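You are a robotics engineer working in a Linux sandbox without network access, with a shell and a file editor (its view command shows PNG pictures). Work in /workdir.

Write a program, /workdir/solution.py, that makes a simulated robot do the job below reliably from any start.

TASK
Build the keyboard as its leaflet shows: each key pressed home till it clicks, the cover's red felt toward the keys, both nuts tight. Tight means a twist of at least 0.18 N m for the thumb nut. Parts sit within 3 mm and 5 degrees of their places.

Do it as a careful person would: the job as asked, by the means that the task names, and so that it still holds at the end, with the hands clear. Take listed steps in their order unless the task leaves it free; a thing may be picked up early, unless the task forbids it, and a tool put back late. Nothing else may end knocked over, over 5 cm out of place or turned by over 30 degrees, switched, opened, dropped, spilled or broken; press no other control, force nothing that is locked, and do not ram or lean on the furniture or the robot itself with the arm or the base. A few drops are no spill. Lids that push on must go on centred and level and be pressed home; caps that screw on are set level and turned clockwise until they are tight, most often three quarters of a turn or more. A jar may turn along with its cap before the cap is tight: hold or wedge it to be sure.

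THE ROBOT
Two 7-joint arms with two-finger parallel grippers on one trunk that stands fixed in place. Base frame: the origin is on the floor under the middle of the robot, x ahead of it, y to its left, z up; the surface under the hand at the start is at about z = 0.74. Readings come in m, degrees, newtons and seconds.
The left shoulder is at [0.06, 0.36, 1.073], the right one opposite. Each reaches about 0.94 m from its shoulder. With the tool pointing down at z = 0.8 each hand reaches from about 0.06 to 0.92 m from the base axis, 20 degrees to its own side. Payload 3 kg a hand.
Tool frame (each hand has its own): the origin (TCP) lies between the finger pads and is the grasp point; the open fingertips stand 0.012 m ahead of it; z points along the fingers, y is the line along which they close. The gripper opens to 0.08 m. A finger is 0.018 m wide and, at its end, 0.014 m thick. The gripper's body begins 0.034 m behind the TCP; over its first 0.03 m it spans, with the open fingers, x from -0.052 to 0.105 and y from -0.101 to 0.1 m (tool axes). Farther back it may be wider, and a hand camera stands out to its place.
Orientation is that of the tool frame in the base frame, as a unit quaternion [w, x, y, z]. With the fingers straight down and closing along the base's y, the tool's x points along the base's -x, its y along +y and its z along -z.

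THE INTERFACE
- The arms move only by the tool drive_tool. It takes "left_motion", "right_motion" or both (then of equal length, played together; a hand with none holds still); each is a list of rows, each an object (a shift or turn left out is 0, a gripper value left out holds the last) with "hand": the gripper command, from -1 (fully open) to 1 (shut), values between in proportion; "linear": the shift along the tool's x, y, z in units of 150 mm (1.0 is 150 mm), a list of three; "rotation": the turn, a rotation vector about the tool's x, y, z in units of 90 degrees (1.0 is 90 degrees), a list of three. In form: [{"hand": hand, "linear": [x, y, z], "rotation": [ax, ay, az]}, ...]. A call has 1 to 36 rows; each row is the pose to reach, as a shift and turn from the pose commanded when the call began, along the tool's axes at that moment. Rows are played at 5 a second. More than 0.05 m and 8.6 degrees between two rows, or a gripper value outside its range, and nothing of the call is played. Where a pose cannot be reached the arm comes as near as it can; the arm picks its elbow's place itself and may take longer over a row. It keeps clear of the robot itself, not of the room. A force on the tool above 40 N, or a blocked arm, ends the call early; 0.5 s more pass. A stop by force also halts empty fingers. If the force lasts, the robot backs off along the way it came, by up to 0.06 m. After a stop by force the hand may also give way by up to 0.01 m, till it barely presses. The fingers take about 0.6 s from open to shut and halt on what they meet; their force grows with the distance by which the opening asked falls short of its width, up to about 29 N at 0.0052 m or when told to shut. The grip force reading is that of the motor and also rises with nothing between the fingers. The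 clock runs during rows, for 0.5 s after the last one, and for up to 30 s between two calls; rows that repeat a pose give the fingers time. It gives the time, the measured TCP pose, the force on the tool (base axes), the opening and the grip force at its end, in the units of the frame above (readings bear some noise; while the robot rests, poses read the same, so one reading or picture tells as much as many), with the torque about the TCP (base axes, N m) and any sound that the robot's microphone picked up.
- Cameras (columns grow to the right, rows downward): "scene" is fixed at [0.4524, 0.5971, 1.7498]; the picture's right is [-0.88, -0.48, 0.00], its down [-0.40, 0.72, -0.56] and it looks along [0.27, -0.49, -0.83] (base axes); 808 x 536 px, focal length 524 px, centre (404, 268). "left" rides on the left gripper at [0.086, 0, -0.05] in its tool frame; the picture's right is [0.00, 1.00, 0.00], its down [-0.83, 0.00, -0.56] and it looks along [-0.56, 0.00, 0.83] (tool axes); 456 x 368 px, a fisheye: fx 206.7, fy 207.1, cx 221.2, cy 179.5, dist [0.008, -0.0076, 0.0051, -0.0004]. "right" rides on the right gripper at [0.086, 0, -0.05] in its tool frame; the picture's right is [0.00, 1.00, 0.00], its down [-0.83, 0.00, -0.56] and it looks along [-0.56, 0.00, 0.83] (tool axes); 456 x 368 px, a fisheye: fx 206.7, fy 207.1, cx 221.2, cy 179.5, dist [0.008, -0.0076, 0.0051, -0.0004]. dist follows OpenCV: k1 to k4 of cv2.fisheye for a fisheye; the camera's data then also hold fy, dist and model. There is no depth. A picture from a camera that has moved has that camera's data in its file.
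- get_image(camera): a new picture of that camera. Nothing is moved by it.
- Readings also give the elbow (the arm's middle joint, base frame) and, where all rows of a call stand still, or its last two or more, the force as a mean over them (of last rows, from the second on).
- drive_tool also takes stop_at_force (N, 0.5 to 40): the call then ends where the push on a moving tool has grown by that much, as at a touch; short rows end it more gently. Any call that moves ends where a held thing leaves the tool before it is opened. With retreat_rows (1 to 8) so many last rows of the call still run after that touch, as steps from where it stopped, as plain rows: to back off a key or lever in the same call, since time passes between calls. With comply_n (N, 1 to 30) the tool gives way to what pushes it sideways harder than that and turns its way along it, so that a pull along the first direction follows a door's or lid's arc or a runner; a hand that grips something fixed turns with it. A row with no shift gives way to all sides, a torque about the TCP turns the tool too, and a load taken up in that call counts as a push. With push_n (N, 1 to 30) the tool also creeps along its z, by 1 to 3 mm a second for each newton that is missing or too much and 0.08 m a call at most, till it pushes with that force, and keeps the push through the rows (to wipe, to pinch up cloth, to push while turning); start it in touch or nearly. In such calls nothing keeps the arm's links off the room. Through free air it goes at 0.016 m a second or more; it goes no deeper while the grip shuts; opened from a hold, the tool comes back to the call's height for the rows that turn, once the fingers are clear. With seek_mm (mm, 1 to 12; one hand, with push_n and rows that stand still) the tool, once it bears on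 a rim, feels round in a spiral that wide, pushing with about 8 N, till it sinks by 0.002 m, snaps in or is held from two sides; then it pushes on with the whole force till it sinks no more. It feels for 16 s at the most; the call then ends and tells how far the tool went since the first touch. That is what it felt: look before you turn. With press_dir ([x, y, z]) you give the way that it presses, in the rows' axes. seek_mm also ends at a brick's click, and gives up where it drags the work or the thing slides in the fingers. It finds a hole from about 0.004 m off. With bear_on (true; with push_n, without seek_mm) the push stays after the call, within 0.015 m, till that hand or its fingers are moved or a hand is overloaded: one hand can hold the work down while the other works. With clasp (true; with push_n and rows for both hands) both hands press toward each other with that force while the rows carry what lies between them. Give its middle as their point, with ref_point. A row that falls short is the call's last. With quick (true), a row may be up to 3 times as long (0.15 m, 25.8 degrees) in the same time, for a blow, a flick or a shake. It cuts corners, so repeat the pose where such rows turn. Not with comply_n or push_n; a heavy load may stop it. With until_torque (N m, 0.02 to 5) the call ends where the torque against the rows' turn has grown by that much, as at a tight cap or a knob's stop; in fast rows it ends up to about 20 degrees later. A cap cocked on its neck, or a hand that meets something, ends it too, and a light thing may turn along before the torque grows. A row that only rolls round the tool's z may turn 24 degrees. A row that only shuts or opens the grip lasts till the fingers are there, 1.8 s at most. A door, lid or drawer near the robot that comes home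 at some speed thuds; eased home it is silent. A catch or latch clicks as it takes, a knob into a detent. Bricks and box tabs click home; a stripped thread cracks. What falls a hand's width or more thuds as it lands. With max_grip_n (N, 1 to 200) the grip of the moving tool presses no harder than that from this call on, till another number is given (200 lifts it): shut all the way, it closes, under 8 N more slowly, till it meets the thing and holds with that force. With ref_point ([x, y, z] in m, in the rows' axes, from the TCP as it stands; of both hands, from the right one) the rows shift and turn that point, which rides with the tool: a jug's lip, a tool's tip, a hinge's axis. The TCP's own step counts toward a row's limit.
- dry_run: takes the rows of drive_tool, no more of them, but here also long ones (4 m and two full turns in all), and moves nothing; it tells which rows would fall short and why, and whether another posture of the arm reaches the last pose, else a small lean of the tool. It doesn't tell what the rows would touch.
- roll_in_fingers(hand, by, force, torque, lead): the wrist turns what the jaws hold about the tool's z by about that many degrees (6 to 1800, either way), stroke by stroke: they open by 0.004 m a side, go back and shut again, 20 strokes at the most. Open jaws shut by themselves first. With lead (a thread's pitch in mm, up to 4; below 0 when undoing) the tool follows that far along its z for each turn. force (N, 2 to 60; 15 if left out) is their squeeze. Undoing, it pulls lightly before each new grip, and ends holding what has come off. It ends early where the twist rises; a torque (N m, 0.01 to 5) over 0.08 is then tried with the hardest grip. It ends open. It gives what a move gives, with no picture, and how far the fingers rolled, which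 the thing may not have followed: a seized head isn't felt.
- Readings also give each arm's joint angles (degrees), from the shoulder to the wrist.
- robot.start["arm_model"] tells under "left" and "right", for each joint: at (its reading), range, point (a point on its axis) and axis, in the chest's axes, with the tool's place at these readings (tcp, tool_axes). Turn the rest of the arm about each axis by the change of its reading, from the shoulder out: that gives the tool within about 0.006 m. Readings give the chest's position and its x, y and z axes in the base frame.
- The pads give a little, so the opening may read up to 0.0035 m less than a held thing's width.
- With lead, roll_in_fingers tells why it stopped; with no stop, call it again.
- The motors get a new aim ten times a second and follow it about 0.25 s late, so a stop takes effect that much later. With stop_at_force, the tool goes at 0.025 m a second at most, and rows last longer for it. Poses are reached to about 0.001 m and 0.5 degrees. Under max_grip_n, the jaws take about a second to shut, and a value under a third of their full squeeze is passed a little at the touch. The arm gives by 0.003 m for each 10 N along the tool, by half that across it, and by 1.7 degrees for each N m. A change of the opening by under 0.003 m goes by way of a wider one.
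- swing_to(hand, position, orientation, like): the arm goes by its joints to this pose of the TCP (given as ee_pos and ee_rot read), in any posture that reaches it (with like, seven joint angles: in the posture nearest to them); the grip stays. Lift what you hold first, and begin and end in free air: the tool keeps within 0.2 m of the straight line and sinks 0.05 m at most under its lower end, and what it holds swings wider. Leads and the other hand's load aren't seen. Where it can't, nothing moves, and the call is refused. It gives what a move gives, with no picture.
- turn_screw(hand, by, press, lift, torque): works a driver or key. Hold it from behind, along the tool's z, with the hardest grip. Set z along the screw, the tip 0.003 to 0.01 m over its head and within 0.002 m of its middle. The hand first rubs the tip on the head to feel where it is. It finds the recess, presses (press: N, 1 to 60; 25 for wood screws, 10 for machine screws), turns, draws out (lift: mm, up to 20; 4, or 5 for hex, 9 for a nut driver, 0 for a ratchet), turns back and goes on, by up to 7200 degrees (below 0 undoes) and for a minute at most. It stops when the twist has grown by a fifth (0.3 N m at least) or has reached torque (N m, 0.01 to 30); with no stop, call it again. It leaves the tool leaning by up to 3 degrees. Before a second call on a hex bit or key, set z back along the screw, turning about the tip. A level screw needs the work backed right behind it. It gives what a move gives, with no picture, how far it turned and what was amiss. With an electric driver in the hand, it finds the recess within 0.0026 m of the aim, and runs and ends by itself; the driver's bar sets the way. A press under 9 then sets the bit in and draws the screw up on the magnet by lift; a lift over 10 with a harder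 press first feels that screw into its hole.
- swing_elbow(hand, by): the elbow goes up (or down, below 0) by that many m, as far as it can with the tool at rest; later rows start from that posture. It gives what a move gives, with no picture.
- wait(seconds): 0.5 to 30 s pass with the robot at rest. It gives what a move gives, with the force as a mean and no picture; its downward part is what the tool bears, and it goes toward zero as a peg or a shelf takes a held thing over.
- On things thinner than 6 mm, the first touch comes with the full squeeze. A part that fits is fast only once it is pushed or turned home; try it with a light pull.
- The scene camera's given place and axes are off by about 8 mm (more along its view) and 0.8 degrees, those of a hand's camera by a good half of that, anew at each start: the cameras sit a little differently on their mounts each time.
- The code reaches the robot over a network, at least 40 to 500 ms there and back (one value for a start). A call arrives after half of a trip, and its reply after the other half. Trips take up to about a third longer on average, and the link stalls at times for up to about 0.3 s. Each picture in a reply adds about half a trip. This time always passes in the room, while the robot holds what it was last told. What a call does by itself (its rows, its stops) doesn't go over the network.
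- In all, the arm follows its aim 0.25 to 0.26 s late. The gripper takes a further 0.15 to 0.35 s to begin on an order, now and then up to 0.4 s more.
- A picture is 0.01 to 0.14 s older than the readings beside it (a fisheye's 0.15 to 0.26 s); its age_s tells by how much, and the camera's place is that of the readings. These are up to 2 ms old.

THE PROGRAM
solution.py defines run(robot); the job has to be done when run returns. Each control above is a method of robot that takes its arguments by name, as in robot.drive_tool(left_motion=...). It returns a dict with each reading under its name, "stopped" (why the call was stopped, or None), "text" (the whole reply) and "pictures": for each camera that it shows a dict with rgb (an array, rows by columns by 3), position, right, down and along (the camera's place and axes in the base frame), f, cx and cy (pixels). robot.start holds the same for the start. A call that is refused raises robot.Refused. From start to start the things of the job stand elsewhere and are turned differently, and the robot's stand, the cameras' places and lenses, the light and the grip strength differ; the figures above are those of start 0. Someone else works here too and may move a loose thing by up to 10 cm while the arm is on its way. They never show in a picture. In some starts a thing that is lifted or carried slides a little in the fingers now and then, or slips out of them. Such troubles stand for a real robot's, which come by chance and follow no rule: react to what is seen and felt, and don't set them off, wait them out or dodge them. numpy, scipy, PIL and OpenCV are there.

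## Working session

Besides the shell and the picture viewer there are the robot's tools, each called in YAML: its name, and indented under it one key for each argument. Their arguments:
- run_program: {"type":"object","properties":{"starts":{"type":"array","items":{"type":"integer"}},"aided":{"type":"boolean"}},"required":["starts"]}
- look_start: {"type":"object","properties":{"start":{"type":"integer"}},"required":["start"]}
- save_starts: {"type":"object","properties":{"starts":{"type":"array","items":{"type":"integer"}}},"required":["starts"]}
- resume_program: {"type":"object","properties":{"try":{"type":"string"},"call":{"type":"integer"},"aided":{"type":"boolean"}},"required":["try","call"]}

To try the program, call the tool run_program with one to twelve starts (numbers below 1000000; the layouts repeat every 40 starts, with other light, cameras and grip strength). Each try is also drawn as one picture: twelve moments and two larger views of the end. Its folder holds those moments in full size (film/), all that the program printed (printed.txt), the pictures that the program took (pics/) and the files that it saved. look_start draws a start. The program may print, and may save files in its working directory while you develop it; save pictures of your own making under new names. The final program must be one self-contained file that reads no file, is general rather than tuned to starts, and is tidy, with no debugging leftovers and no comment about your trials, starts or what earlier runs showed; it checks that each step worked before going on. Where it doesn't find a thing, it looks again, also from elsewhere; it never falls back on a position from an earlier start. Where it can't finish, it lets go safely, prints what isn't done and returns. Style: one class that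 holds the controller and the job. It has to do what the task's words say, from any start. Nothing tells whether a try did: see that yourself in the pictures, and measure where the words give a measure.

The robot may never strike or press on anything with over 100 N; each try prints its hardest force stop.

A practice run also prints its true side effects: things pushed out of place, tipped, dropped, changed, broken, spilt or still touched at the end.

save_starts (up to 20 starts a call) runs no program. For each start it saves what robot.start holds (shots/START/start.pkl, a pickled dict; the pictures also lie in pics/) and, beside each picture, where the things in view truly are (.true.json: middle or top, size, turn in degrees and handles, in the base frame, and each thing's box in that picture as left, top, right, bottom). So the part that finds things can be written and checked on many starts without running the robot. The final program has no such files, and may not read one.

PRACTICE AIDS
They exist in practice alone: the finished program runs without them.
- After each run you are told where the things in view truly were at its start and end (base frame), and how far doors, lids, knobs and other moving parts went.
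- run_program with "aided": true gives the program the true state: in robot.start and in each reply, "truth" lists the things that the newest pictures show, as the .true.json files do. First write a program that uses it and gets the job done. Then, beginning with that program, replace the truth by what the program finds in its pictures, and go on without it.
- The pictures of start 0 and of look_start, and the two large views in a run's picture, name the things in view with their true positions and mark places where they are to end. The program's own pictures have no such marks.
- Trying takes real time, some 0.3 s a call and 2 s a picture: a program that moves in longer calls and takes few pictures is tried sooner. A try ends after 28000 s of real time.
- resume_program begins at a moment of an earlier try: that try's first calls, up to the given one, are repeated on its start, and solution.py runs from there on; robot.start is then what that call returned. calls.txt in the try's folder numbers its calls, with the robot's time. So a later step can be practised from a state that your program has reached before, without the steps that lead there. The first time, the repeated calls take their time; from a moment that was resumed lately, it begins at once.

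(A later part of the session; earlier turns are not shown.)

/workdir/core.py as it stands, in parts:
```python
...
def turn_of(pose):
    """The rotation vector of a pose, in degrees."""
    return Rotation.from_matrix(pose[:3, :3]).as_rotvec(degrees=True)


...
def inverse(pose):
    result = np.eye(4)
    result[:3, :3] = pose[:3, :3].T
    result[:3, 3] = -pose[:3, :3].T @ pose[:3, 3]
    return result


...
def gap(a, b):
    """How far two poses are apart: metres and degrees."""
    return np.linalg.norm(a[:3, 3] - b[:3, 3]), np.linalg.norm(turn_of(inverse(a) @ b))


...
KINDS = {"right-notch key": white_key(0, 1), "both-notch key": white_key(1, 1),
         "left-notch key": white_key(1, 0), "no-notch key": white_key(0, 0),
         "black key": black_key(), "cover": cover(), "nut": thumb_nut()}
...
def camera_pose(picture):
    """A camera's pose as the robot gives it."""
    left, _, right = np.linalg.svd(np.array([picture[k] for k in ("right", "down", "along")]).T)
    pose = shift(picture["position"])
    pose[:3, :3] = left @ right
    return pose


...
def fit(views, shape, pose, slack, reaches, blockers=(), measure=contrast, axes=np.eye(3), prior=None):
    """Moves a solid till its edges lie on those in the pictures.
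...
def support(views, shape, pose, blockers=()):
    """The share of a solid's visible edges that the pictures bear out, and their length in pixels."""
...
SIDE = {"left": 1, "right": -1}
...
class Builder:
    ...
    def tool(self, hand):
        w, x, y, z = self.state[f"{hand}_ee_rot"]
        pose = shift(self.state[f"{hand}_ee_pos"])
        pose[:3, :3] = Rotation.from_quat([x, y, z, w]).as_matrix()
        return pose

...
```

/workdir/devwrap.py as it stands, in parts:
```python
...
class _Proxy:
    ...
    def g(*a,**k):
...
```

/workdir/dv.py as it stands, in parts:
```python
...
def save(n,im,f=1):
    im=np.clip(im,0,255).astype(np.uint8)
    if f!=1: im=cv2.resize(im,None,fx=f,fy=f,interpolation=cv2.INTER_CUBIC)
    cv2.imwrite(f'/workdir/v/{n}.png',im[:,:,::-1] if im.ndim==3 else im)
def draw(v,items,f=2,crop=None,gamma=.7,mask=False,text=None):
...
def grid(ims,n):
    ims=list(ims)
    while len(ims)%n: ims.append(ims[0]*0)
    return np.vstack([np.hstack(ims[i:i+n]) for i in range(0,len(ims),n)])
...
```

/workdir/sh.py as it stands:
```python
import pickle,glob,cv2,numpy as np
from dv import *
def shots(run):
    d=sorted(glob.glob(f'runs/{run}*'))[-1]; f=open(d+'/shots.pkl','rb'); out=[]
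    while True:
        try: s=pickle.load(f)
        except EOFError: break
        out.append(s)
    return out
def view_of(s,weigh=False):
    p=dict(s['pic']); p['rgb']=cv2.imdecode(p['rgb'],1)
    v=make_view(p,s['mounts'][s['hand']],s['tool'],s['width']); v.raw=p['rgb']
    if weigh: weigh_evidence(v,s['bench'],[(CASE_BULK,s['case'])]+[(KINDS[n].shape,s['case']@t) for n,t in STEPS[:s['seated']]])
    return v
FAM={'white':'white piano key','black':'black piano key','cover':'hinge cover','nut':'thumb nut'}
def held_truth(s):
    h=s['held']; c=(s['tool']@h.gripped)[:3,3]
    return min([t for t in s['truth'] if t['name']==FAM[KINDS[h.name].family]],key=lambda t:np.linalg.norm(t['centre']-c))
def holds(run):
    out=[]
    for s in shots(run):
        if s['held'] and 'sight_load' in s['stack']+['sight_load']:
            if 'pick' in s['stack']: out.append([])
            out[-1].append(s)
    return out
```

```bash
cd /workdir; W=130 ./lg 015_start5 | grep -B3 -A1 "SETBACK" | grep -v "recover\|^--" | head -50; W=140 ./lg 015_start5 | awk '/do_step cover/{f=1} f' | grep -v "inspect\|confirm\|sight_seat"
```

```text
 105.5 #68 choose_move = <move left [792.5 146.6 780.6] yaw 26 lean 24 op 80 tw -60 n 2 cost 10.4 -> [426 13.8 768.8] yaw -150 lea
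 105.5 #68 pick <right-notch key [793.9 178.2 760.8 0 0 86.2] sc 1.03 b 0.77 in 0.86 ar 0.00 riv le0.98 bo0.83 no0.79 | d [-0.1 1.
 113.7 #70 confirm = [1 0.3 -1.7 0 -0.1 0] 
 123.4 #75 SETBACK in pick: the fingers did not get the right-notch key squarely
 137.5 #84 inspect = None <right-notch key [798.7 181.4 764.6 -74.4 -59 59.5] sc 0.70 b 0.50 in 0.81 ar 0.12 riv no0.60 bo0.64 le0
 137.5 #84 nudge <right-notch key [798.7 181.4 764.6 -74.4 -59 59.5] sc 0.70 b 0.50 in 0.81 ar 0.12 riv no0.60 bo0.64 le0.66 | d [
 137.5 #84 best_push = <push left [828.1 258.9 775.7] yaw -0 lean 38 op 80 way 167 len 0.045> cpu 3
 145.4 #86 SETBACK in confirm: the right-notch key has been moved
 472.2 #307 lower_in [0 -35.2 9 0 0 0]
 479.3 #311 fit_held SLID 0.68 [1.4 0 0.7 0 0.9 0] | d [1.8 0.4 1.3] yaw -0 tilt 1/2
 479.3 #311 sight_seat = None [1.4 0.7 -0.2 -0.2 0.1 -0.1] 
 479.3 #311 SETBACK in lower_in: the both-notch key sits too deep in the fingers
 489.2 #317  l 12 sf [415 75.7 767.3] yaw -150 lean 30 F [-0.6, 0.6, -0.5] M -0.01 w 9.3 STOP row 8 (left hand): force
 491.7 #319 look_for_missing 
 491.7 #319 inspect <both-notch key [419.2 78.2 749 0 0 30] sc 0.00 b 0.00 in 0.80 ar 0.00 riv | d [2.2 1.2 -29] yaw 0 tilt 0/2>
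 498.6 #326 SETBACK in inspect: a cover has been moved
 519.8 #340 lower_in [0 -35.2 9 0 0 0]
 525.0 #344 fit_held SLID 0.84 [0.5 0.2 2.2 0 -1.5 0.2] | d [1.2 0.5 2.1] yaw -0 tilt 1/0
 525.0 #344 sight_seat = None [1.3 1.3 0.2 0.1 0 -0.1] 
 525.0 #344 SETBACK in lower_in: the both-notch key sits too deep in the fingers
 634.5 #423 choose_move = <move left [618.3 340.5 776.8] yaw -96 lean 0 op 38 tw 0 n 1 cost 1.2 -> [655.9 -4.7 790.9] yaw -0 lean 
 634.5 #423 pick <no-notch key [617.9 336.5 760.9 -0.1 0 -95.7] sc 0.75 b 0.48 in 0.88 ar 0.00 riv bo0.59 ri0.62 le0.62 | d [0.9 0
 643.5 #425 confirm = [-6.9 11.3 -0.4 0 0 -1] 
 657.3 #434 SETBACK in pick: the fingers did not get the no-notch key squarely
 657.3 #434 look_for_missing 
 657.3 #434 inspect <no-notch key [616.5 336.7 760.9 0 -0.1 -96.7] sc 0.75 b 0.48 in 0.88 ar 0.00 riv bo0.59 ri0.62 le0.62 | d [-0
 664.8 #441 SETBACK in inspect: the no-notch key is no longer where it was
 780.1 #514 choose_move = <move right [773.7 -186.2 769.2] yaw -42 lean 31 op 80 tw 45 n 2 cost 10.3 -> [678.6 -131.6 770.9] yaw 9
 780.1 #514 pick <black key [775.2 -185.7 758 -90 -2.1 2.2] sc 0.53 b 0.32 in 0.77 ar 0.08 riv | d [0.2 3.3 -9] yaw -179 tilt 90/0
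 788.6 #517 confirm = [-1.5 -1.5 0.5 0 0 0.1] 
 798.0 #522 SETBACK in pick: the fingers did not get the black key squarely
 798.0 #522 look_for_missing 
 798.0 #522 inspect <black key [774.5 -185.8 758.1 -90 -2.2 2.3] sc 0.53 b 0.32 in 0.77 ar 0.08 riv | d [-0.5 3.2 -8.9] yaw -179 t
 805.4 #529 SETBACK in inspect: the black key is no longer where it was
 1004.6 #672 fit_held 0.76 [0.3 0 0 0 0 -0.1] | d [0.3 -0.1 -1.4] yaw 1 tilt 0/1
 1004.6 #672 sight_seat = None [0.5 -0.1 -0.2 0.1 0 0] 
 1007.7 #673  r 6 sf [676.1 54.3 820.3] yaw -1 lean 0 F [0.7, 0.7, 0.0] M -0.01 w 9.6 STOP row 5 (right hand): force
 1008.9 #674 SETBACK in lower_in: the black key does not go into its place
 1146.4 #761 do_step cover [70 0 23 0 0 0]
 1157.7 #770 choose_move = <move left [493.3 -147.5 766.6] yaw -86 lean 18 op 64 tw 0 n 1 cost 3.7 -> [729.8 101.9 800.2] yaw 90 lean 16> 
 1157.7 #770 pick <cover [494.2 -122.8 755 33.7 -0.8 -174.1] sc 1.10 b 0.72 in 0.90 ar 0.13 riv | d [-0.8 -0.8 0] yaw -0 tilt 22/22> <move l
 1173.2 #779 fit_held SLID 0.71 [-0.1 -0.9 -1 0.4 0 -0.3] | d [0.1 0.5 -2.1] yaw 0 tilt 10/19
 1173.2 #779 lower_in [70 0 23 0 0 0]
 1181.4 #784 fit_held 0.61 [0 -0.2 0.1 -0.1 0 0] | d [0.2 -0.1 -1.6] yaw -0 tilt 0/10
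 1190.8 #790  l 16 sf [730.1 103.8 811.5] yaw 90 lean 16 F [-0.2, -0.2, 0.4] M 0.04 w 47.6 STOP row 9 (left hand): force
 1193.2 #792 press cover [70 0 23 0 0 0]
 1200.6 #795  l 11 sf [731 77.1 807] yaw -0 lean 0 F [0.1, 0.1, 0.0] M 0.0 w 0.1 STOP row 11 (left hand): force
 1201.8 #796 press = 0.0006 
 1201.8 #796 do_step nut [78 70.5 34.5 0 0 0]
 1222.8 #806 choose_move = <move left [790.4 24.1 769.9] yaw 16 lean 16 op 42 tw 0 n 1 cost 0.8 -> [739.8 149.5 812] yaw -120 lean 16> 
 1222.8 #806 pick <nut [791.8 24.5 758.5 0 0 89.7] sc 0.81 b 0.56 in 0.84 ar 0.01 riv | d [-0.2 1.5 0.5] yaw -103 tilt 0/0> <move left [790.
 1238.3 #816 fit_held 0.70 [0.6 0 -0.2 0 0 0] | d [-0.8 -0.5 -0.7] yaw 2 tilt 0/0
 1238.3 #816 lower_in [78 70.5 34.5 0 0 0]
 1245.9 #820 fit_held 0.63 [0.6 0 -0.2 0 0 0] | d [0 0.5 -0.6] yaw 3 tilt 0/1
 1252.5 #824  l 12 sf [737 151.8 823.1] yaw -121 lean 16 F [-1.0, 0.0, 0.2] M 0.0 w 25.0 STOP row 4 (left hand): force
 1253.6 #826 fit_held 0.61 [0.4 0 -0.2 0 0 0] | d [0.3 0 -0.1] yaw 3 tilt 0/1
 1258.6 #828  l 13 sf [737.5 149.2 822] yaw -121 lean 17 F [0.5, -0.7, -0.6] M 0.0 w 25.0 STOP row 6 (left hand): force
 1259.8 #830 fit_held SLID 0.65 [1.2 0 -0.3 0 1.8 0] | d [0.2 1.1 -0.4] yaw 3 tilt 2/0
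 1266.0 #833  l 12 sf [737.4 149.2 820.4] yaw -121 lean 15 F [3.3, -1.6, -0.4] M 0.01 w 25.0 STOP row 6 (left hand): force
 1278.9 #834  l 2 ['push_n', 'seek_mm', 'press_dir'] [735 150 816] yaw -119 lean 15 F [-0.6, 0.4, -0.9] M 0.04 w 24.7 STOP row 2 (left hand)
 1278.9 #834 screw_down [78 70.5 34.5 0 0 0]
 1278.9 #834 turning_range = [-30, 170] 
 1441.3 #939  l 9 ['quick', 'until_torque'] [735.9 147.2 811] yaw -112 lean 14 F [2.8, -0.6, -0.2] M -0.09 w 23.5 STOP row 9 (left hand): th
 1452.0 #945  l 36 ['until_torque'] [739.3 148.8 810] yaw 8 lean 15 F [-0.5, 1.4, 0.1] M 0.06 w 23.5 STOP row 8 (left hand): the torque grew
 1453.2 #946 screw_down = 2250.7539 
 1454.4 #947 do_step nut [78 -70.5 34.5 0 0 0]
 1462.7 #955 choose_move = <move right [679.6 -209.1 768.9] yaw -27 lean 8 op 42 tw 0 n 1 cost 0.5 -> [736.3 8.6 810.8] yaw 75 lean 8> 
 1462.7 #955 pick <nut [680.1 -209.4 758.4 0 0 90.1] sc 0.98 b 0.74 in 0.80 ar 0.00 riv | d [-0.9 -0.4 0.4] yaw -125 tilt 0/0> <move right [
 1477.5 #964 fit_held SLID 0.73 [-0.4 0 0.4 0 -0.2 0] | d [-1.1 0.5 -0.3] yaw -69 tilt 0/0
 1477.5 #964 lower_in [78 -70.5 34.5 0 0 0]
 1481.1 #966 fit_held 0.71 [0.4 0 -0.1 0 0 0] | d [0 -2.5 0.4] yaw -69 tilt 0/1
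 1489.5 #971  r 12 sf [736.1 5.9 816.6] yaw 75 lean 8 F [0.8, -0.3, -0.5] M 0.03 w 23.4 STOP row 7 (right hand): force
 1489.5 #971 screw_down [78 -70.5 34.5 0 0 0]
 1489.5 #971 turning_range = [-120, 120] 
 1717.9 #1129  r 7 ['quick', 'until_torque'] [735.3 5.3 810.5] yaw 67 lean 8 F [-1.4, 0.4, 0.0] M -0.09 w 23.9 STOP row 6 (right hand): the 
 1728.6 #1134  r 36 ['until_torque'] [736.5 6 810.1] yaw 98 lean 9 F [3.3, 2.2, -0.5] M -0.14 w 23.5 STOP row 14 (right hand): the torque gr
 1729.8 #1135 screw_down = 2438.4356 
 1734.9 #1137 END cpu 251 seated 16
```

```bash
cd /workdir; export OMP_NUM_THREADS=1 OPENBLAS_NUM_THREADS=1; cat > u4.py <<'E'
from sh import *
S={s['n']:s for s in shots(sys.argv[1])}
ims=[]
for n in map(int,sys.argv[2:]):
    n=min(S,key=lambda k:abs(k-n)); s=S[n]; v=view_of(s)
    ims.append(draw(v,[(KINDS[p.name].shape,p.pose) for p in s['loose'] if gap(p.pose,v.pose)[0]<.3],f=1,gamma=.6,text=str(n)))
save('a',grid(ims,3))
E
W=220 ./lg 015_start5 60 92 a | grep -v "picture\|found\| q " | cut -c1-220| head -24;  W=200 ./lg 015_start5 415 460 | grep "inspect\|found";  W=200 ./lg 015_start5 505 545 | grep "inspect"; grep "found" runs/015_start5/log.txt | tail -22 | awk '{print $2,$4,$5,$6,$7,$8,$9,$10,$11,$12,$13,$14,$15,$16,$17}' | tail -9; python3 u4.py 015_start5 70 80 83 419 422 425 510 513 517
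```

```text
 66.5 #60 look_for_missing 
 66.5 #60 make_room 
 66.5 #60 hemmed_in = [[<left-notch key [805.7 175.3 761.9 -73.2 -65.4 69.3] sc 0.81 b 0.65 in 0.56 ar 0.02 riv ri0.80 bo0.71 no0.77 | d [11.7 -1.7 0.9] yaw -0 tilt 90/0>, [659 18.9 775 0 0 -0.1]]] cpu 5
 66.5 #60 inspect <left-notch key [805.7 175.3 761.9 -73.2 -65.4 69.3] sc 0.81 b 0.65 in 0.56 ar 0.02 riv ri0.80 bo0.71 no0.77 | d [11.7 -1.7 0.9] yaw -0 tilt 90/0>
 105.5 #67 inspect = None <right-notch key [793.9 178.2 760.8 0 0 86.2] sc 1.03 b 0.77 in 0.86 ar 0.00 riv le0.98 bo0.83 no0.79 | d [-0.1 1.2 -0.2] yaw -1 tilt 0/0> cpu 3
 105.5 #68 choose_move = <move left [792.5 146.6 780.6] yaw 26 lean 24 op 80 tw -60 n 2 cost 10.4 -> [426 13.8 768.8] yaw -150 lean 24> cpu 3
 105.5 #68 pick <right-notch key [793.9 178.2 760.8 0 0 86.2] sc 1.03 b 0.77 in 0.86 ar 0.00 riv le0.98 bo0.83 no0.79 | d [-0.1 1.2 -0.2] yaw -1 tilt 0/0> <move left [792.5 146.6 780.6] yaw 26 lean 24 op 80 tw -60 n 2 co
 113.7 #70 confirm = [1 0.3 -1.7 0 -0.1 0] 
 115.0 #71  l 1 [] [791.9 146.8 834.8] yaw 26 lean 24 F [0.3, 0.1, -0.4] M 0.0 w 80.2 
 118.8 #72  l 16 sf [792.5 146 780] yaw 26 lean 24 F [0.2, -0.6, 0.0] M 0.0 w 80.2 
 120.4 #73  l 1 ['max_grip_n'] [792.4 144 784.5] yaw 26 lean 24 F [-2.5, -1.7, 7.4] M 0.04 w 0.1 
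 122.2 #74  l 1 [] [792 144.2 784.1] yaw 26 lean 24 F [-0.6, 0.6, -0.4] M -0.01 w 79.8 
 123.4 #75 SETBACK in pick: the fingers did not get the right-notch key squarely
 123.4 #75 recover the fingers did not get the right-notch key squarely
 123.4 #75 look_for_missing 
 123.4 #75 hemmed_in = [] cpu 2
 123.4 #75 do_step right-notch key [0 82.2 9 0 0 0]
 123.4 #75 inspect <right-notch key [793.9 177.6 760.5 -0.1 -0.1 86.2] sc 1.03 b 0.77 in 0.86 ar 0.00 riv le0.98 bo0.83 no0.79 | d [-0.1 0.6 -0.5] yaw -1 tilt 0/0>
 137.5 #84 inspect = None <right-notch key [798.7 181.4 764.6 -74.4 -59 59.5] sc 0.70 b 0.50 in 0.81 ar 0.12 riv no0.60 bo0.64 le0.66 | d [-4.3 -6.6 3.6] yaw 1 tilt 89/0> cpu 3
 137.5 #84 nudge <right-notch key [798.7 181.4 764.6 -74.4 -59 59.5] sc 0.70 b 0.50 in 0.81 ar 0.12 riv no0.60 bo0.64 le0.66 | d [-4.3 -6.6 3.6] yaw 1 tilt 89/0>
 137.5 #84 best_push = <push left [828.1 258.9 775.7] yaw -0 lean 38 op 80 way 167 len 0.045> cpu 3
 145.4 #86 SETBACK in confirm: the right-notch key has been moved
 145.4 #86 recover the right-notch key has been moved
 145.4 #86 look_for_missing 
 627.9 #415 inspect <no-notch key [616.4 335.7 761.1 0 0 -96.4] sc 1.15 b 0.86 in 0.95 ar 0.00 riv bo0.60 ri0.79 le0.79 | d [-0.6 -0.3 0.1] yaw -0 tilt 0/0>
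 634.5 #422 inspect = None <no-notch key [617.9 336.5 760.9 -0.1 0 -95.7] sc 0.75 b 0.48 in 0.88 ar 0.00 riv bo0.59 ri0.62 le0.62 | d [0.9 0.5 -0.1] yaw 0 tilt 0/0> cpu 4
 657.3 #434 inspect <no-notch key [616.5 336.7 760.9 0 -0.1 -96.7] sc 0.75 b 0.48 in 0.88 ar 0.00 riv bo0.59 ri0.62 le0.62 | d [-0.5 0.7 -0.1] yaw -1 tilt 0/0>
 664.8 #441 SETBACK in inspect: the no-notch key is no longer where it was
 671.3 #444 inspect <no-notch key [692.6 311.1 761 0 0 91.2] sc 1.07 b 0.83 in 0.82 ar 0.00 riv le0.88 ri0.83 bo0.76 | d [-0.4 -0.9 0] yaw -180 tilt 0/0>
 679.9 #450 inspect = None <no-notch key [693 311.2 760.9 0 0 91.3] sc 1.03 b 0.77 in 0.87 ar 0.00 riv bo0.63 ri0.83 le0.79 | d [0 -0.8 -0.1] yaw -180 tilt 0/0> cpu 3
 780.1 #513 inspect = None <black key [775.2 -185.7 758 -90 -2.1 2.2] sc 0.53 b 0.32 in 0.77 ar 0.08 riv | d [0.2 3.3 -9] yaw -179 tilt 90/0> cpu 2
 798.0 #522 inspect <black key [774.5 -185.8 758.1 -90 -2.2 2.3] sc 0.53 b 0.32 in 0.77 ar 0.08 riv | d [-0.5 3.2 -8.9] yaw -179 tilt 90/0>
 805.4 #529 SETBACK in inspect: the black key is no longer where it was
 808.2 #532 inspect <black key [770.1 -186.5 767 0 0 138.6] sc 0.64 b 0.53 in 0.58 ar 0.23 riv | d [-1.9 -1.5 0] yaw 1 tilt 0/0>
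 813.1 #538 inspect = None <black key [770.9 -187 766.8 0 -0.1 137.8] sc 0.81 b 0.62 in 0.85 ar 0.20 riv | d [-1.1 -2 -0.2] yaw -0 tilt 0/0> cpu 2
#60 <black key [596.4 -76.5 767. 0.1 0. 45.9] sc 0.73 b 0.54 in 0.88
#60 <black key [ 794.4 -338.7 755. -0. 0. -4.8] sc 0.85 b 0.57 in
#60 <black key [ 774.2 -189.7 766.9 0. -0. -177.7] sc 0.78 b 0.55 in
#60 <black key [ 558.8 -238.9 766.9 0. -0. -75.6] sc 0.79 b 0.58 in
#60 <nut [ 679.9 -209.8 758.5 0. 0. -0.1] sc 0.96 b 0.71 in 0.82
#60 <nut [790.4 21.6 758.5 0. -0. -0. ] sc 0.92 b 0.70 in 0.73
#329 <cover [ 495.1 -122.6 755.4 34.4 -0.9 -173.9] sc 0.96 b 0.57 in 0.81
#444 <no-notch key [692.6 311.1 761. -0. -0. 91.2] sc 1.07 b 0.83 in 0.82
#532 <black key [ 770.1 -186.5 767. 0. -0. 138.6] sc 0.64 b 0.53 in
```

View /workdir/v/a.png

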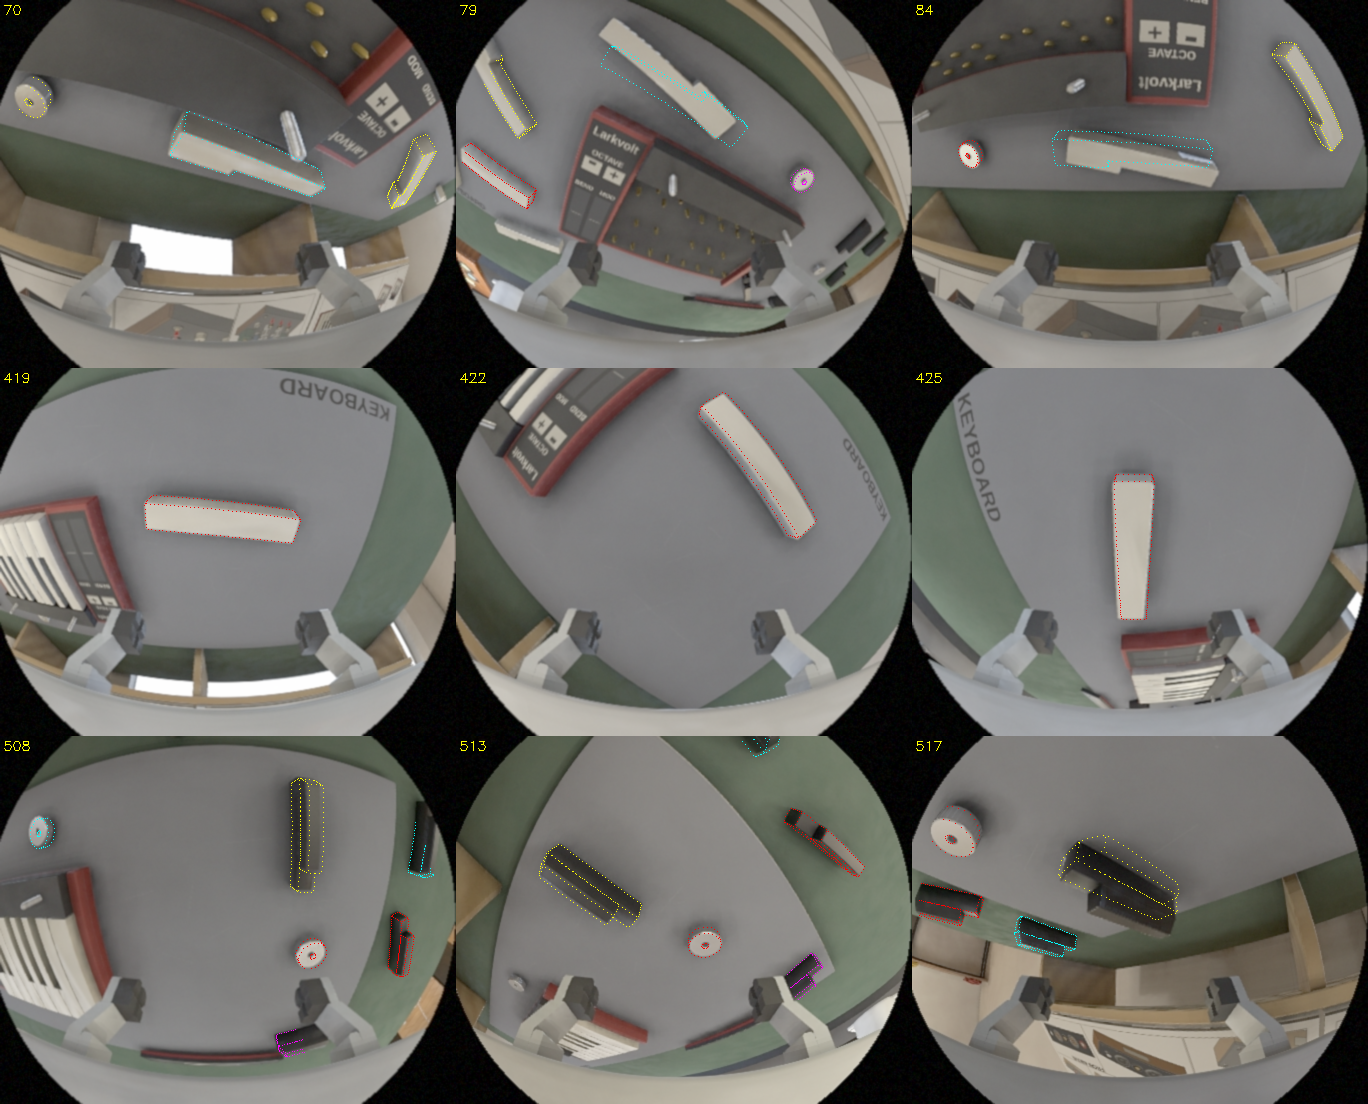

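```bash
cd /workdir; export OMP_NUM_THREADS=1 OPENBLAS_NUM_THREADS=1; cat > u5.py <<'E'
from sh import *
for run in sys.argv[1:]:
    S=shots(run); R={h:[] for h in SIDE}
    for s in S: R[s['hand']].append((s['n'],inverse(s['tool'])@camera_pose(s['pic']),s['pic'].get('age_s')))
    for h in R:
        M=R[h][0][1]; g=np.array([[n,gap(T,M)[0]*1000,gap(T,M)[1],a] for n,T,a in R[h]])
        print(run,h,len(g),np.percentile(g[:,1:],[50,90,100],axis=0).T.ravel()); print(g[(g[:,1]>.5)|(g[:,2]>.2)][:,:3].T)
E
python3 u5.py 015_start5; W=120 ./lg 015_start5 416 434 a;  W=120 ./lg 015_start5 506 513 a
```

```text
015_start5 left 102 [0.42 0.71 1.43 0.11 0.18 0.25 0.18 0.19 0.2 ]
[[ 12.    67.    79.    93.   108.   119.   122.   146.   179.   182.   189.   207.   210.   222.   226.   244.   251.   255.   277.   286.   301.   307.
  311.   315.   340.   344.   369.   371.   422.   490.   494.   693.   698.   779.   800.   826.   830.  ]
 [  0.53   0.54   0.67   0.71   0.6    0.54   0.5    0.55   0.71   0.51   0.66   0.61   0.68   0.55   0.51   0.66   0.63   0.79   0.81   1.34   1.13   1.43
    0.55   0.9    0.71   0.58   0.6    0.53   1.01   0.75   0.68   0.55   0.62   0.62   0.52   0.46   0.57]
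 [  0.12   0.08   0.09   0.17   0.18   0.09   0.18   0.19   0.13   0.22   0.24   0.15   0.13   0.05   0.04   0.17   0.25   0.08   0.2    0.14   0.1    0.04
    0.12   0.12   0.15   0.15   0.12   0.07   0.06   0.09   0.19   0.09   0.09   0.07   0.05   0.2    0.11]]
015_start5 right 67 [0.78 2.95 3.39 0.11 0.2  0.25 0.18 0.19 0.2 ]
[[ 19.    22.   476.   513.   517.   526.   529.   532.   535.   538.   541.   547.   549.   557.   560.   563.   569.   582.   598.   601.   607.   611.
  613.   617.   621.   625.   640.   644.   647.   678.   686.   689.   717.   720.   768.   804.   954.   957.   964.   966.  ]
 [  2.06   0.8    2.82   2.98   0.87   2.93   2.43   2.64   2.89   2.53   0.78   1.09   0.66   1.16   1.79   3.     2.78   0.6    1.05   2.24   2.26   3.39
    2.97   2.98   2.94   3.36   2.73   1.3    0.63   2.56   3.06   0.98   2.79   2.34   1.59   2.77   0.74   0.66   0.75   1.86]
 [  0.2    0.03   0.17   0.19   0.08   0.21   0.14   0.14   0.21   0.14   0.1    0.08   0.11   0.14   0.25   0.16   0.23   0.06   0.09   0.11   0.17   0.13
    0.17   0.24   0.15   0.23   0.16   0.06   0.08   0.19   0.18   0.09   0.16   0.13   0.06   0.15   0.12   0.15   0.07   0.1 ]]
 630.5 #417  l 8 q [630.3 334.6 860.1] yaw -0 lean 0 F [0.1, -1.1, 0.6] M 0.0 w 0.0 
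 632.1 #418  l 1 [] [630.3 334.5 860.1] yaw -0 lean 0 F [0.1, -0.1, 0.5] M 0.0 w 79.9 
 632.1 #419 picture
 634.5 #421  l 6 q [727.2 358.7 828.3] yaw 45 lean 24 F [-0.7, 0.7, 0.7] M -0.02 w 79.9 
 634.5 #422 picture
 634.5 #422 inspect = None <no-notch key [617.9 336.5 760.9 -0.1 0 -95.7] sc 0.75 b 0.48 in 0.88 ar 0.00 riv bo0.59 ri0.
 634.5 #423 choose_move = <move left [618.3 340.5 776.8] yaw -96 lean 0 op 38 tw 0 n 1 cost 1.2 -> [655.9 -4.7 790.9] ya
 634.5 #423 pick <no-notch key [617.9 336.5 760.9 -0.1 0 -95.7] sc 0.75 b 0.48 in 0.88 ar 0.00 riv bo0.59 ri0.62 le0.62 
 643.5 #424  l 14 q [618.2 342.1 831.5] yaw -96 lean 0 F [0.4, 0.1, -0.2] M -0.01 w 79.9 
 643.5 #425 picture
 643.5 #425 confirm = [-6.9 11.3 -0.4 0 0 -1] 
 645.9 #426  l 1 [] [618.2 342.1 831.4] yaw -96 lean 0 F [0.1, 0.2, -0.9] M 0.03 w 38.5 
 646.9 #427  l 2 [] [618 340.6 832.4] yaw -96 lean 0 F [1.0, 0.4, 0.1] M 0.01 w 38.5 
 647.9 #428  l 2 [] [616.2 341.1 831.2] yaw -97 lean 0 F [-0.8, 0.5, 0.0] M 0.02 w 38.5 
 651.7 #429  l 16 sf [615.4 340.7 775.9] yaw -97 lean 0 F [-0.4, 1.3, -0.5] M -0.02 w 38.5 
 652.7 #430  l 2 [] [616 339.8 776.5] yaw -97 lean 0 F [-0.5, 0.4, -0.6] M 0.03 w 38.5 
 653.7 #431  l 2 [] [617.3 340.5 777.1] yaw -97 lean 0 F [-0.1, 0.4, -0.1] M -0.01 w 38.5 
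 654.9 #432  l 1 ['max_grip_n'] [617.5 340.7 777.2] yaw -97 lean 0 F [0.2, -0.8, 1.2] M 0.01 w 0.2 
 656.1 #433  l 1 [] [617.5 340.8 777.2] yaw -97 lean 0 F [0.0, 0.5, -0.7] M -0.03 w 38.3 
 657.3 #434  l 3 q [617.1 340.5 832.2] yaw -97 lean 0 F [-0.4, -0.6, -0.1] M 0.02 w 38.3 
 657.3 #434 SETBACK in pick: the fingers did not get the no-notch key squarely
 657.3 #434 recover the fingers did not get the no-notch key squarely
 657.3 #434 look_for_missing 
 657.3 #434 inspect <no-notch key [616.5 336.7 760.9 0 -0.1 -96.7] sc 0.75 b 0.48 in 0.88 ar 0.00 riv bo0.59 ri0.62 le0.
 769.9 #506  l 8 q [697.2 -134 834.7] yaw -180 lean 12 F [0.7, -0.1, 0.1] M 0.0 w 0.2 
 771.5 #507  l 1 [] [697.5 -133.7 834.8] yaw -180 lean 12 F [-0.1, -0.1, 0.2] M -0.01 w 79.8 
 771.5 #508 picture
 774.4 #509  l 9 q [537.6 172 914.1] yaw -90 lean 6 F [-1.0, -0.3, -0.2] M -0.02 w 79.8 
 776.8 #510  l 9 q [379.8 479.4 1002.3] yaw 0 lean 0 F [0.1, 1.0, 0.4] M -0.01 w 79.8 
 780.1 #512  r 13 q [716.8 -210.3 836.3] yaw 135 lean 0 F [0.5, 0.4, 0.8] M 0.01 w 80.0 
 780.1 #513 picture
 780.1 #513 inspect = None <black key [775.2 -185.7 758 -90 -2.1 2.2] sc 0.53 b 0.32 in 0.77 ar 0.08 riv | d [0.2 3.3 -9
```

```bash
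cd /workdir; export OMP_NUM_THREADS=1 OPENBLAS_NUM_THREADS=1; cat > u6.py <<'E'
from sh import *
import core
rows={}
for run in sys.argv[1:]:
  S=shots(run); NOM={h:inverse(s['tool'])@camera_pose(s['pic']) for h in SIDE for s in S[:2] if s['hand']==h}
  for H in holds(run)[:22]:
    g=H[0]['held'].gripped; name=H[0]['held'].name; k=KINDS[name]
    if abs(g[1,0])>.5: continue
    for s in H[:3]:
        s['tool']=camera_pose(s['pic'])@inverse(NOM[s['hand']]); v=view_of(s); t=held_truth(s)
        out=[]
        for slack in ((1.2,.3,.25,.4,.4,.5),(3,.4,3,.7,4,.7)):
            P=fit([v],k.shape,v.tool@g,slack,(4,3,2,1.5),axes=v.tool[:3,:3])
            d=v.tool[:3,:3].T@(P[:3,3]-t['centre'])*1000; e=inverse(v.tool)@P
            out+=[*d,turn_of(e@inverse(g))[1],support([v],k.shape,P)[0]]
        rows.setdefault((run,k.family,s['hand']),[]).append(out)
for key,r in rows.items():
    r=np.array(r); print(key,len(r),'\n  mean',r.mean(0),'\n  std ',r.std(0))
E
python3 u6.py 015_start5 015_start3
```

```text
('015_start5', 'white', 'left') 26 
  mean [-0.1  -0.06  0.59 -0.01  0.59  0.28 -0.12 -0.19  0.29  0.71] 
  std  [1.26 0.33 0.74 0.04 0.13 1.21 0.36 0.88 0.56 0.1 ]
('015_start5', 'black', 'left') 4 
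  mean [-0.16 -0.19  0.   -0.    0.77  0.04 -0.22  0.25  0.35  0.8 ] 
  std  [0.33 0.12 0.18 0.01 0.03 0.27 0.13 0.36 0.54 0.02]
('015_start5', 'black', 'right') 14 
  mean [ 0.05  0.57  0.28  0.01  0.6  -0.2   0.5   0.55 -0.34  0.68] 
  std  [0.95 1.26 0.39 0.02 0.17 0.87 1.28 0.54 0.48 0.12]
('015_start5', 'nut', 'left') 3 
  mean [ 0.63  0.04  0.29 -0.01  0.63  0.56  0.03  0.39 -0.26  0.66] 
  std  [0.24 0.22 0.25 0.   0.03 0.29 0.21 0.23 0.21 0.04]
('015_start5', 'nut', 'right') 2 
  mean [ 1.63  0.36 -0.06 -0.    0.75  1.65  0.35 -0.16 -0.22  0.75] 
  std  [1.02 0.5  0.61 0.01 0.02 1.03 0.49 0.63 0.12 0.02]
('015_start3', 'white', 'left') 19 
  mean [-0.29 -0.14 -0.3  -0.    0.66 -0.06 -0.05 -0.71  0.38  0.72] 
  std  [0.49 0.34 0.66 0.05 0.09 0.44 0.35 0.49 0.51 0.07]
('015_start3', 'black', 'right') 15 
  mean [0.56 0.51 0.27 0.02 0.63 0.15 0.5  0.03 0.25 0.69] 
  std  [1.11 0.89 0.42 0.02 0.15 1.44 0.86 0.67 0.75 0.12]
('015_start3', 'black', 'left') 15 
  mean [-0.31 -0.29 -0.04 -0.    0.57 -0.77 -0.25  0.65 -0.42  0.59] 
  std  [0.46 0.39 0.29 0.02 0.08 0.36 0.38 0.47 0.75 0.08]
```

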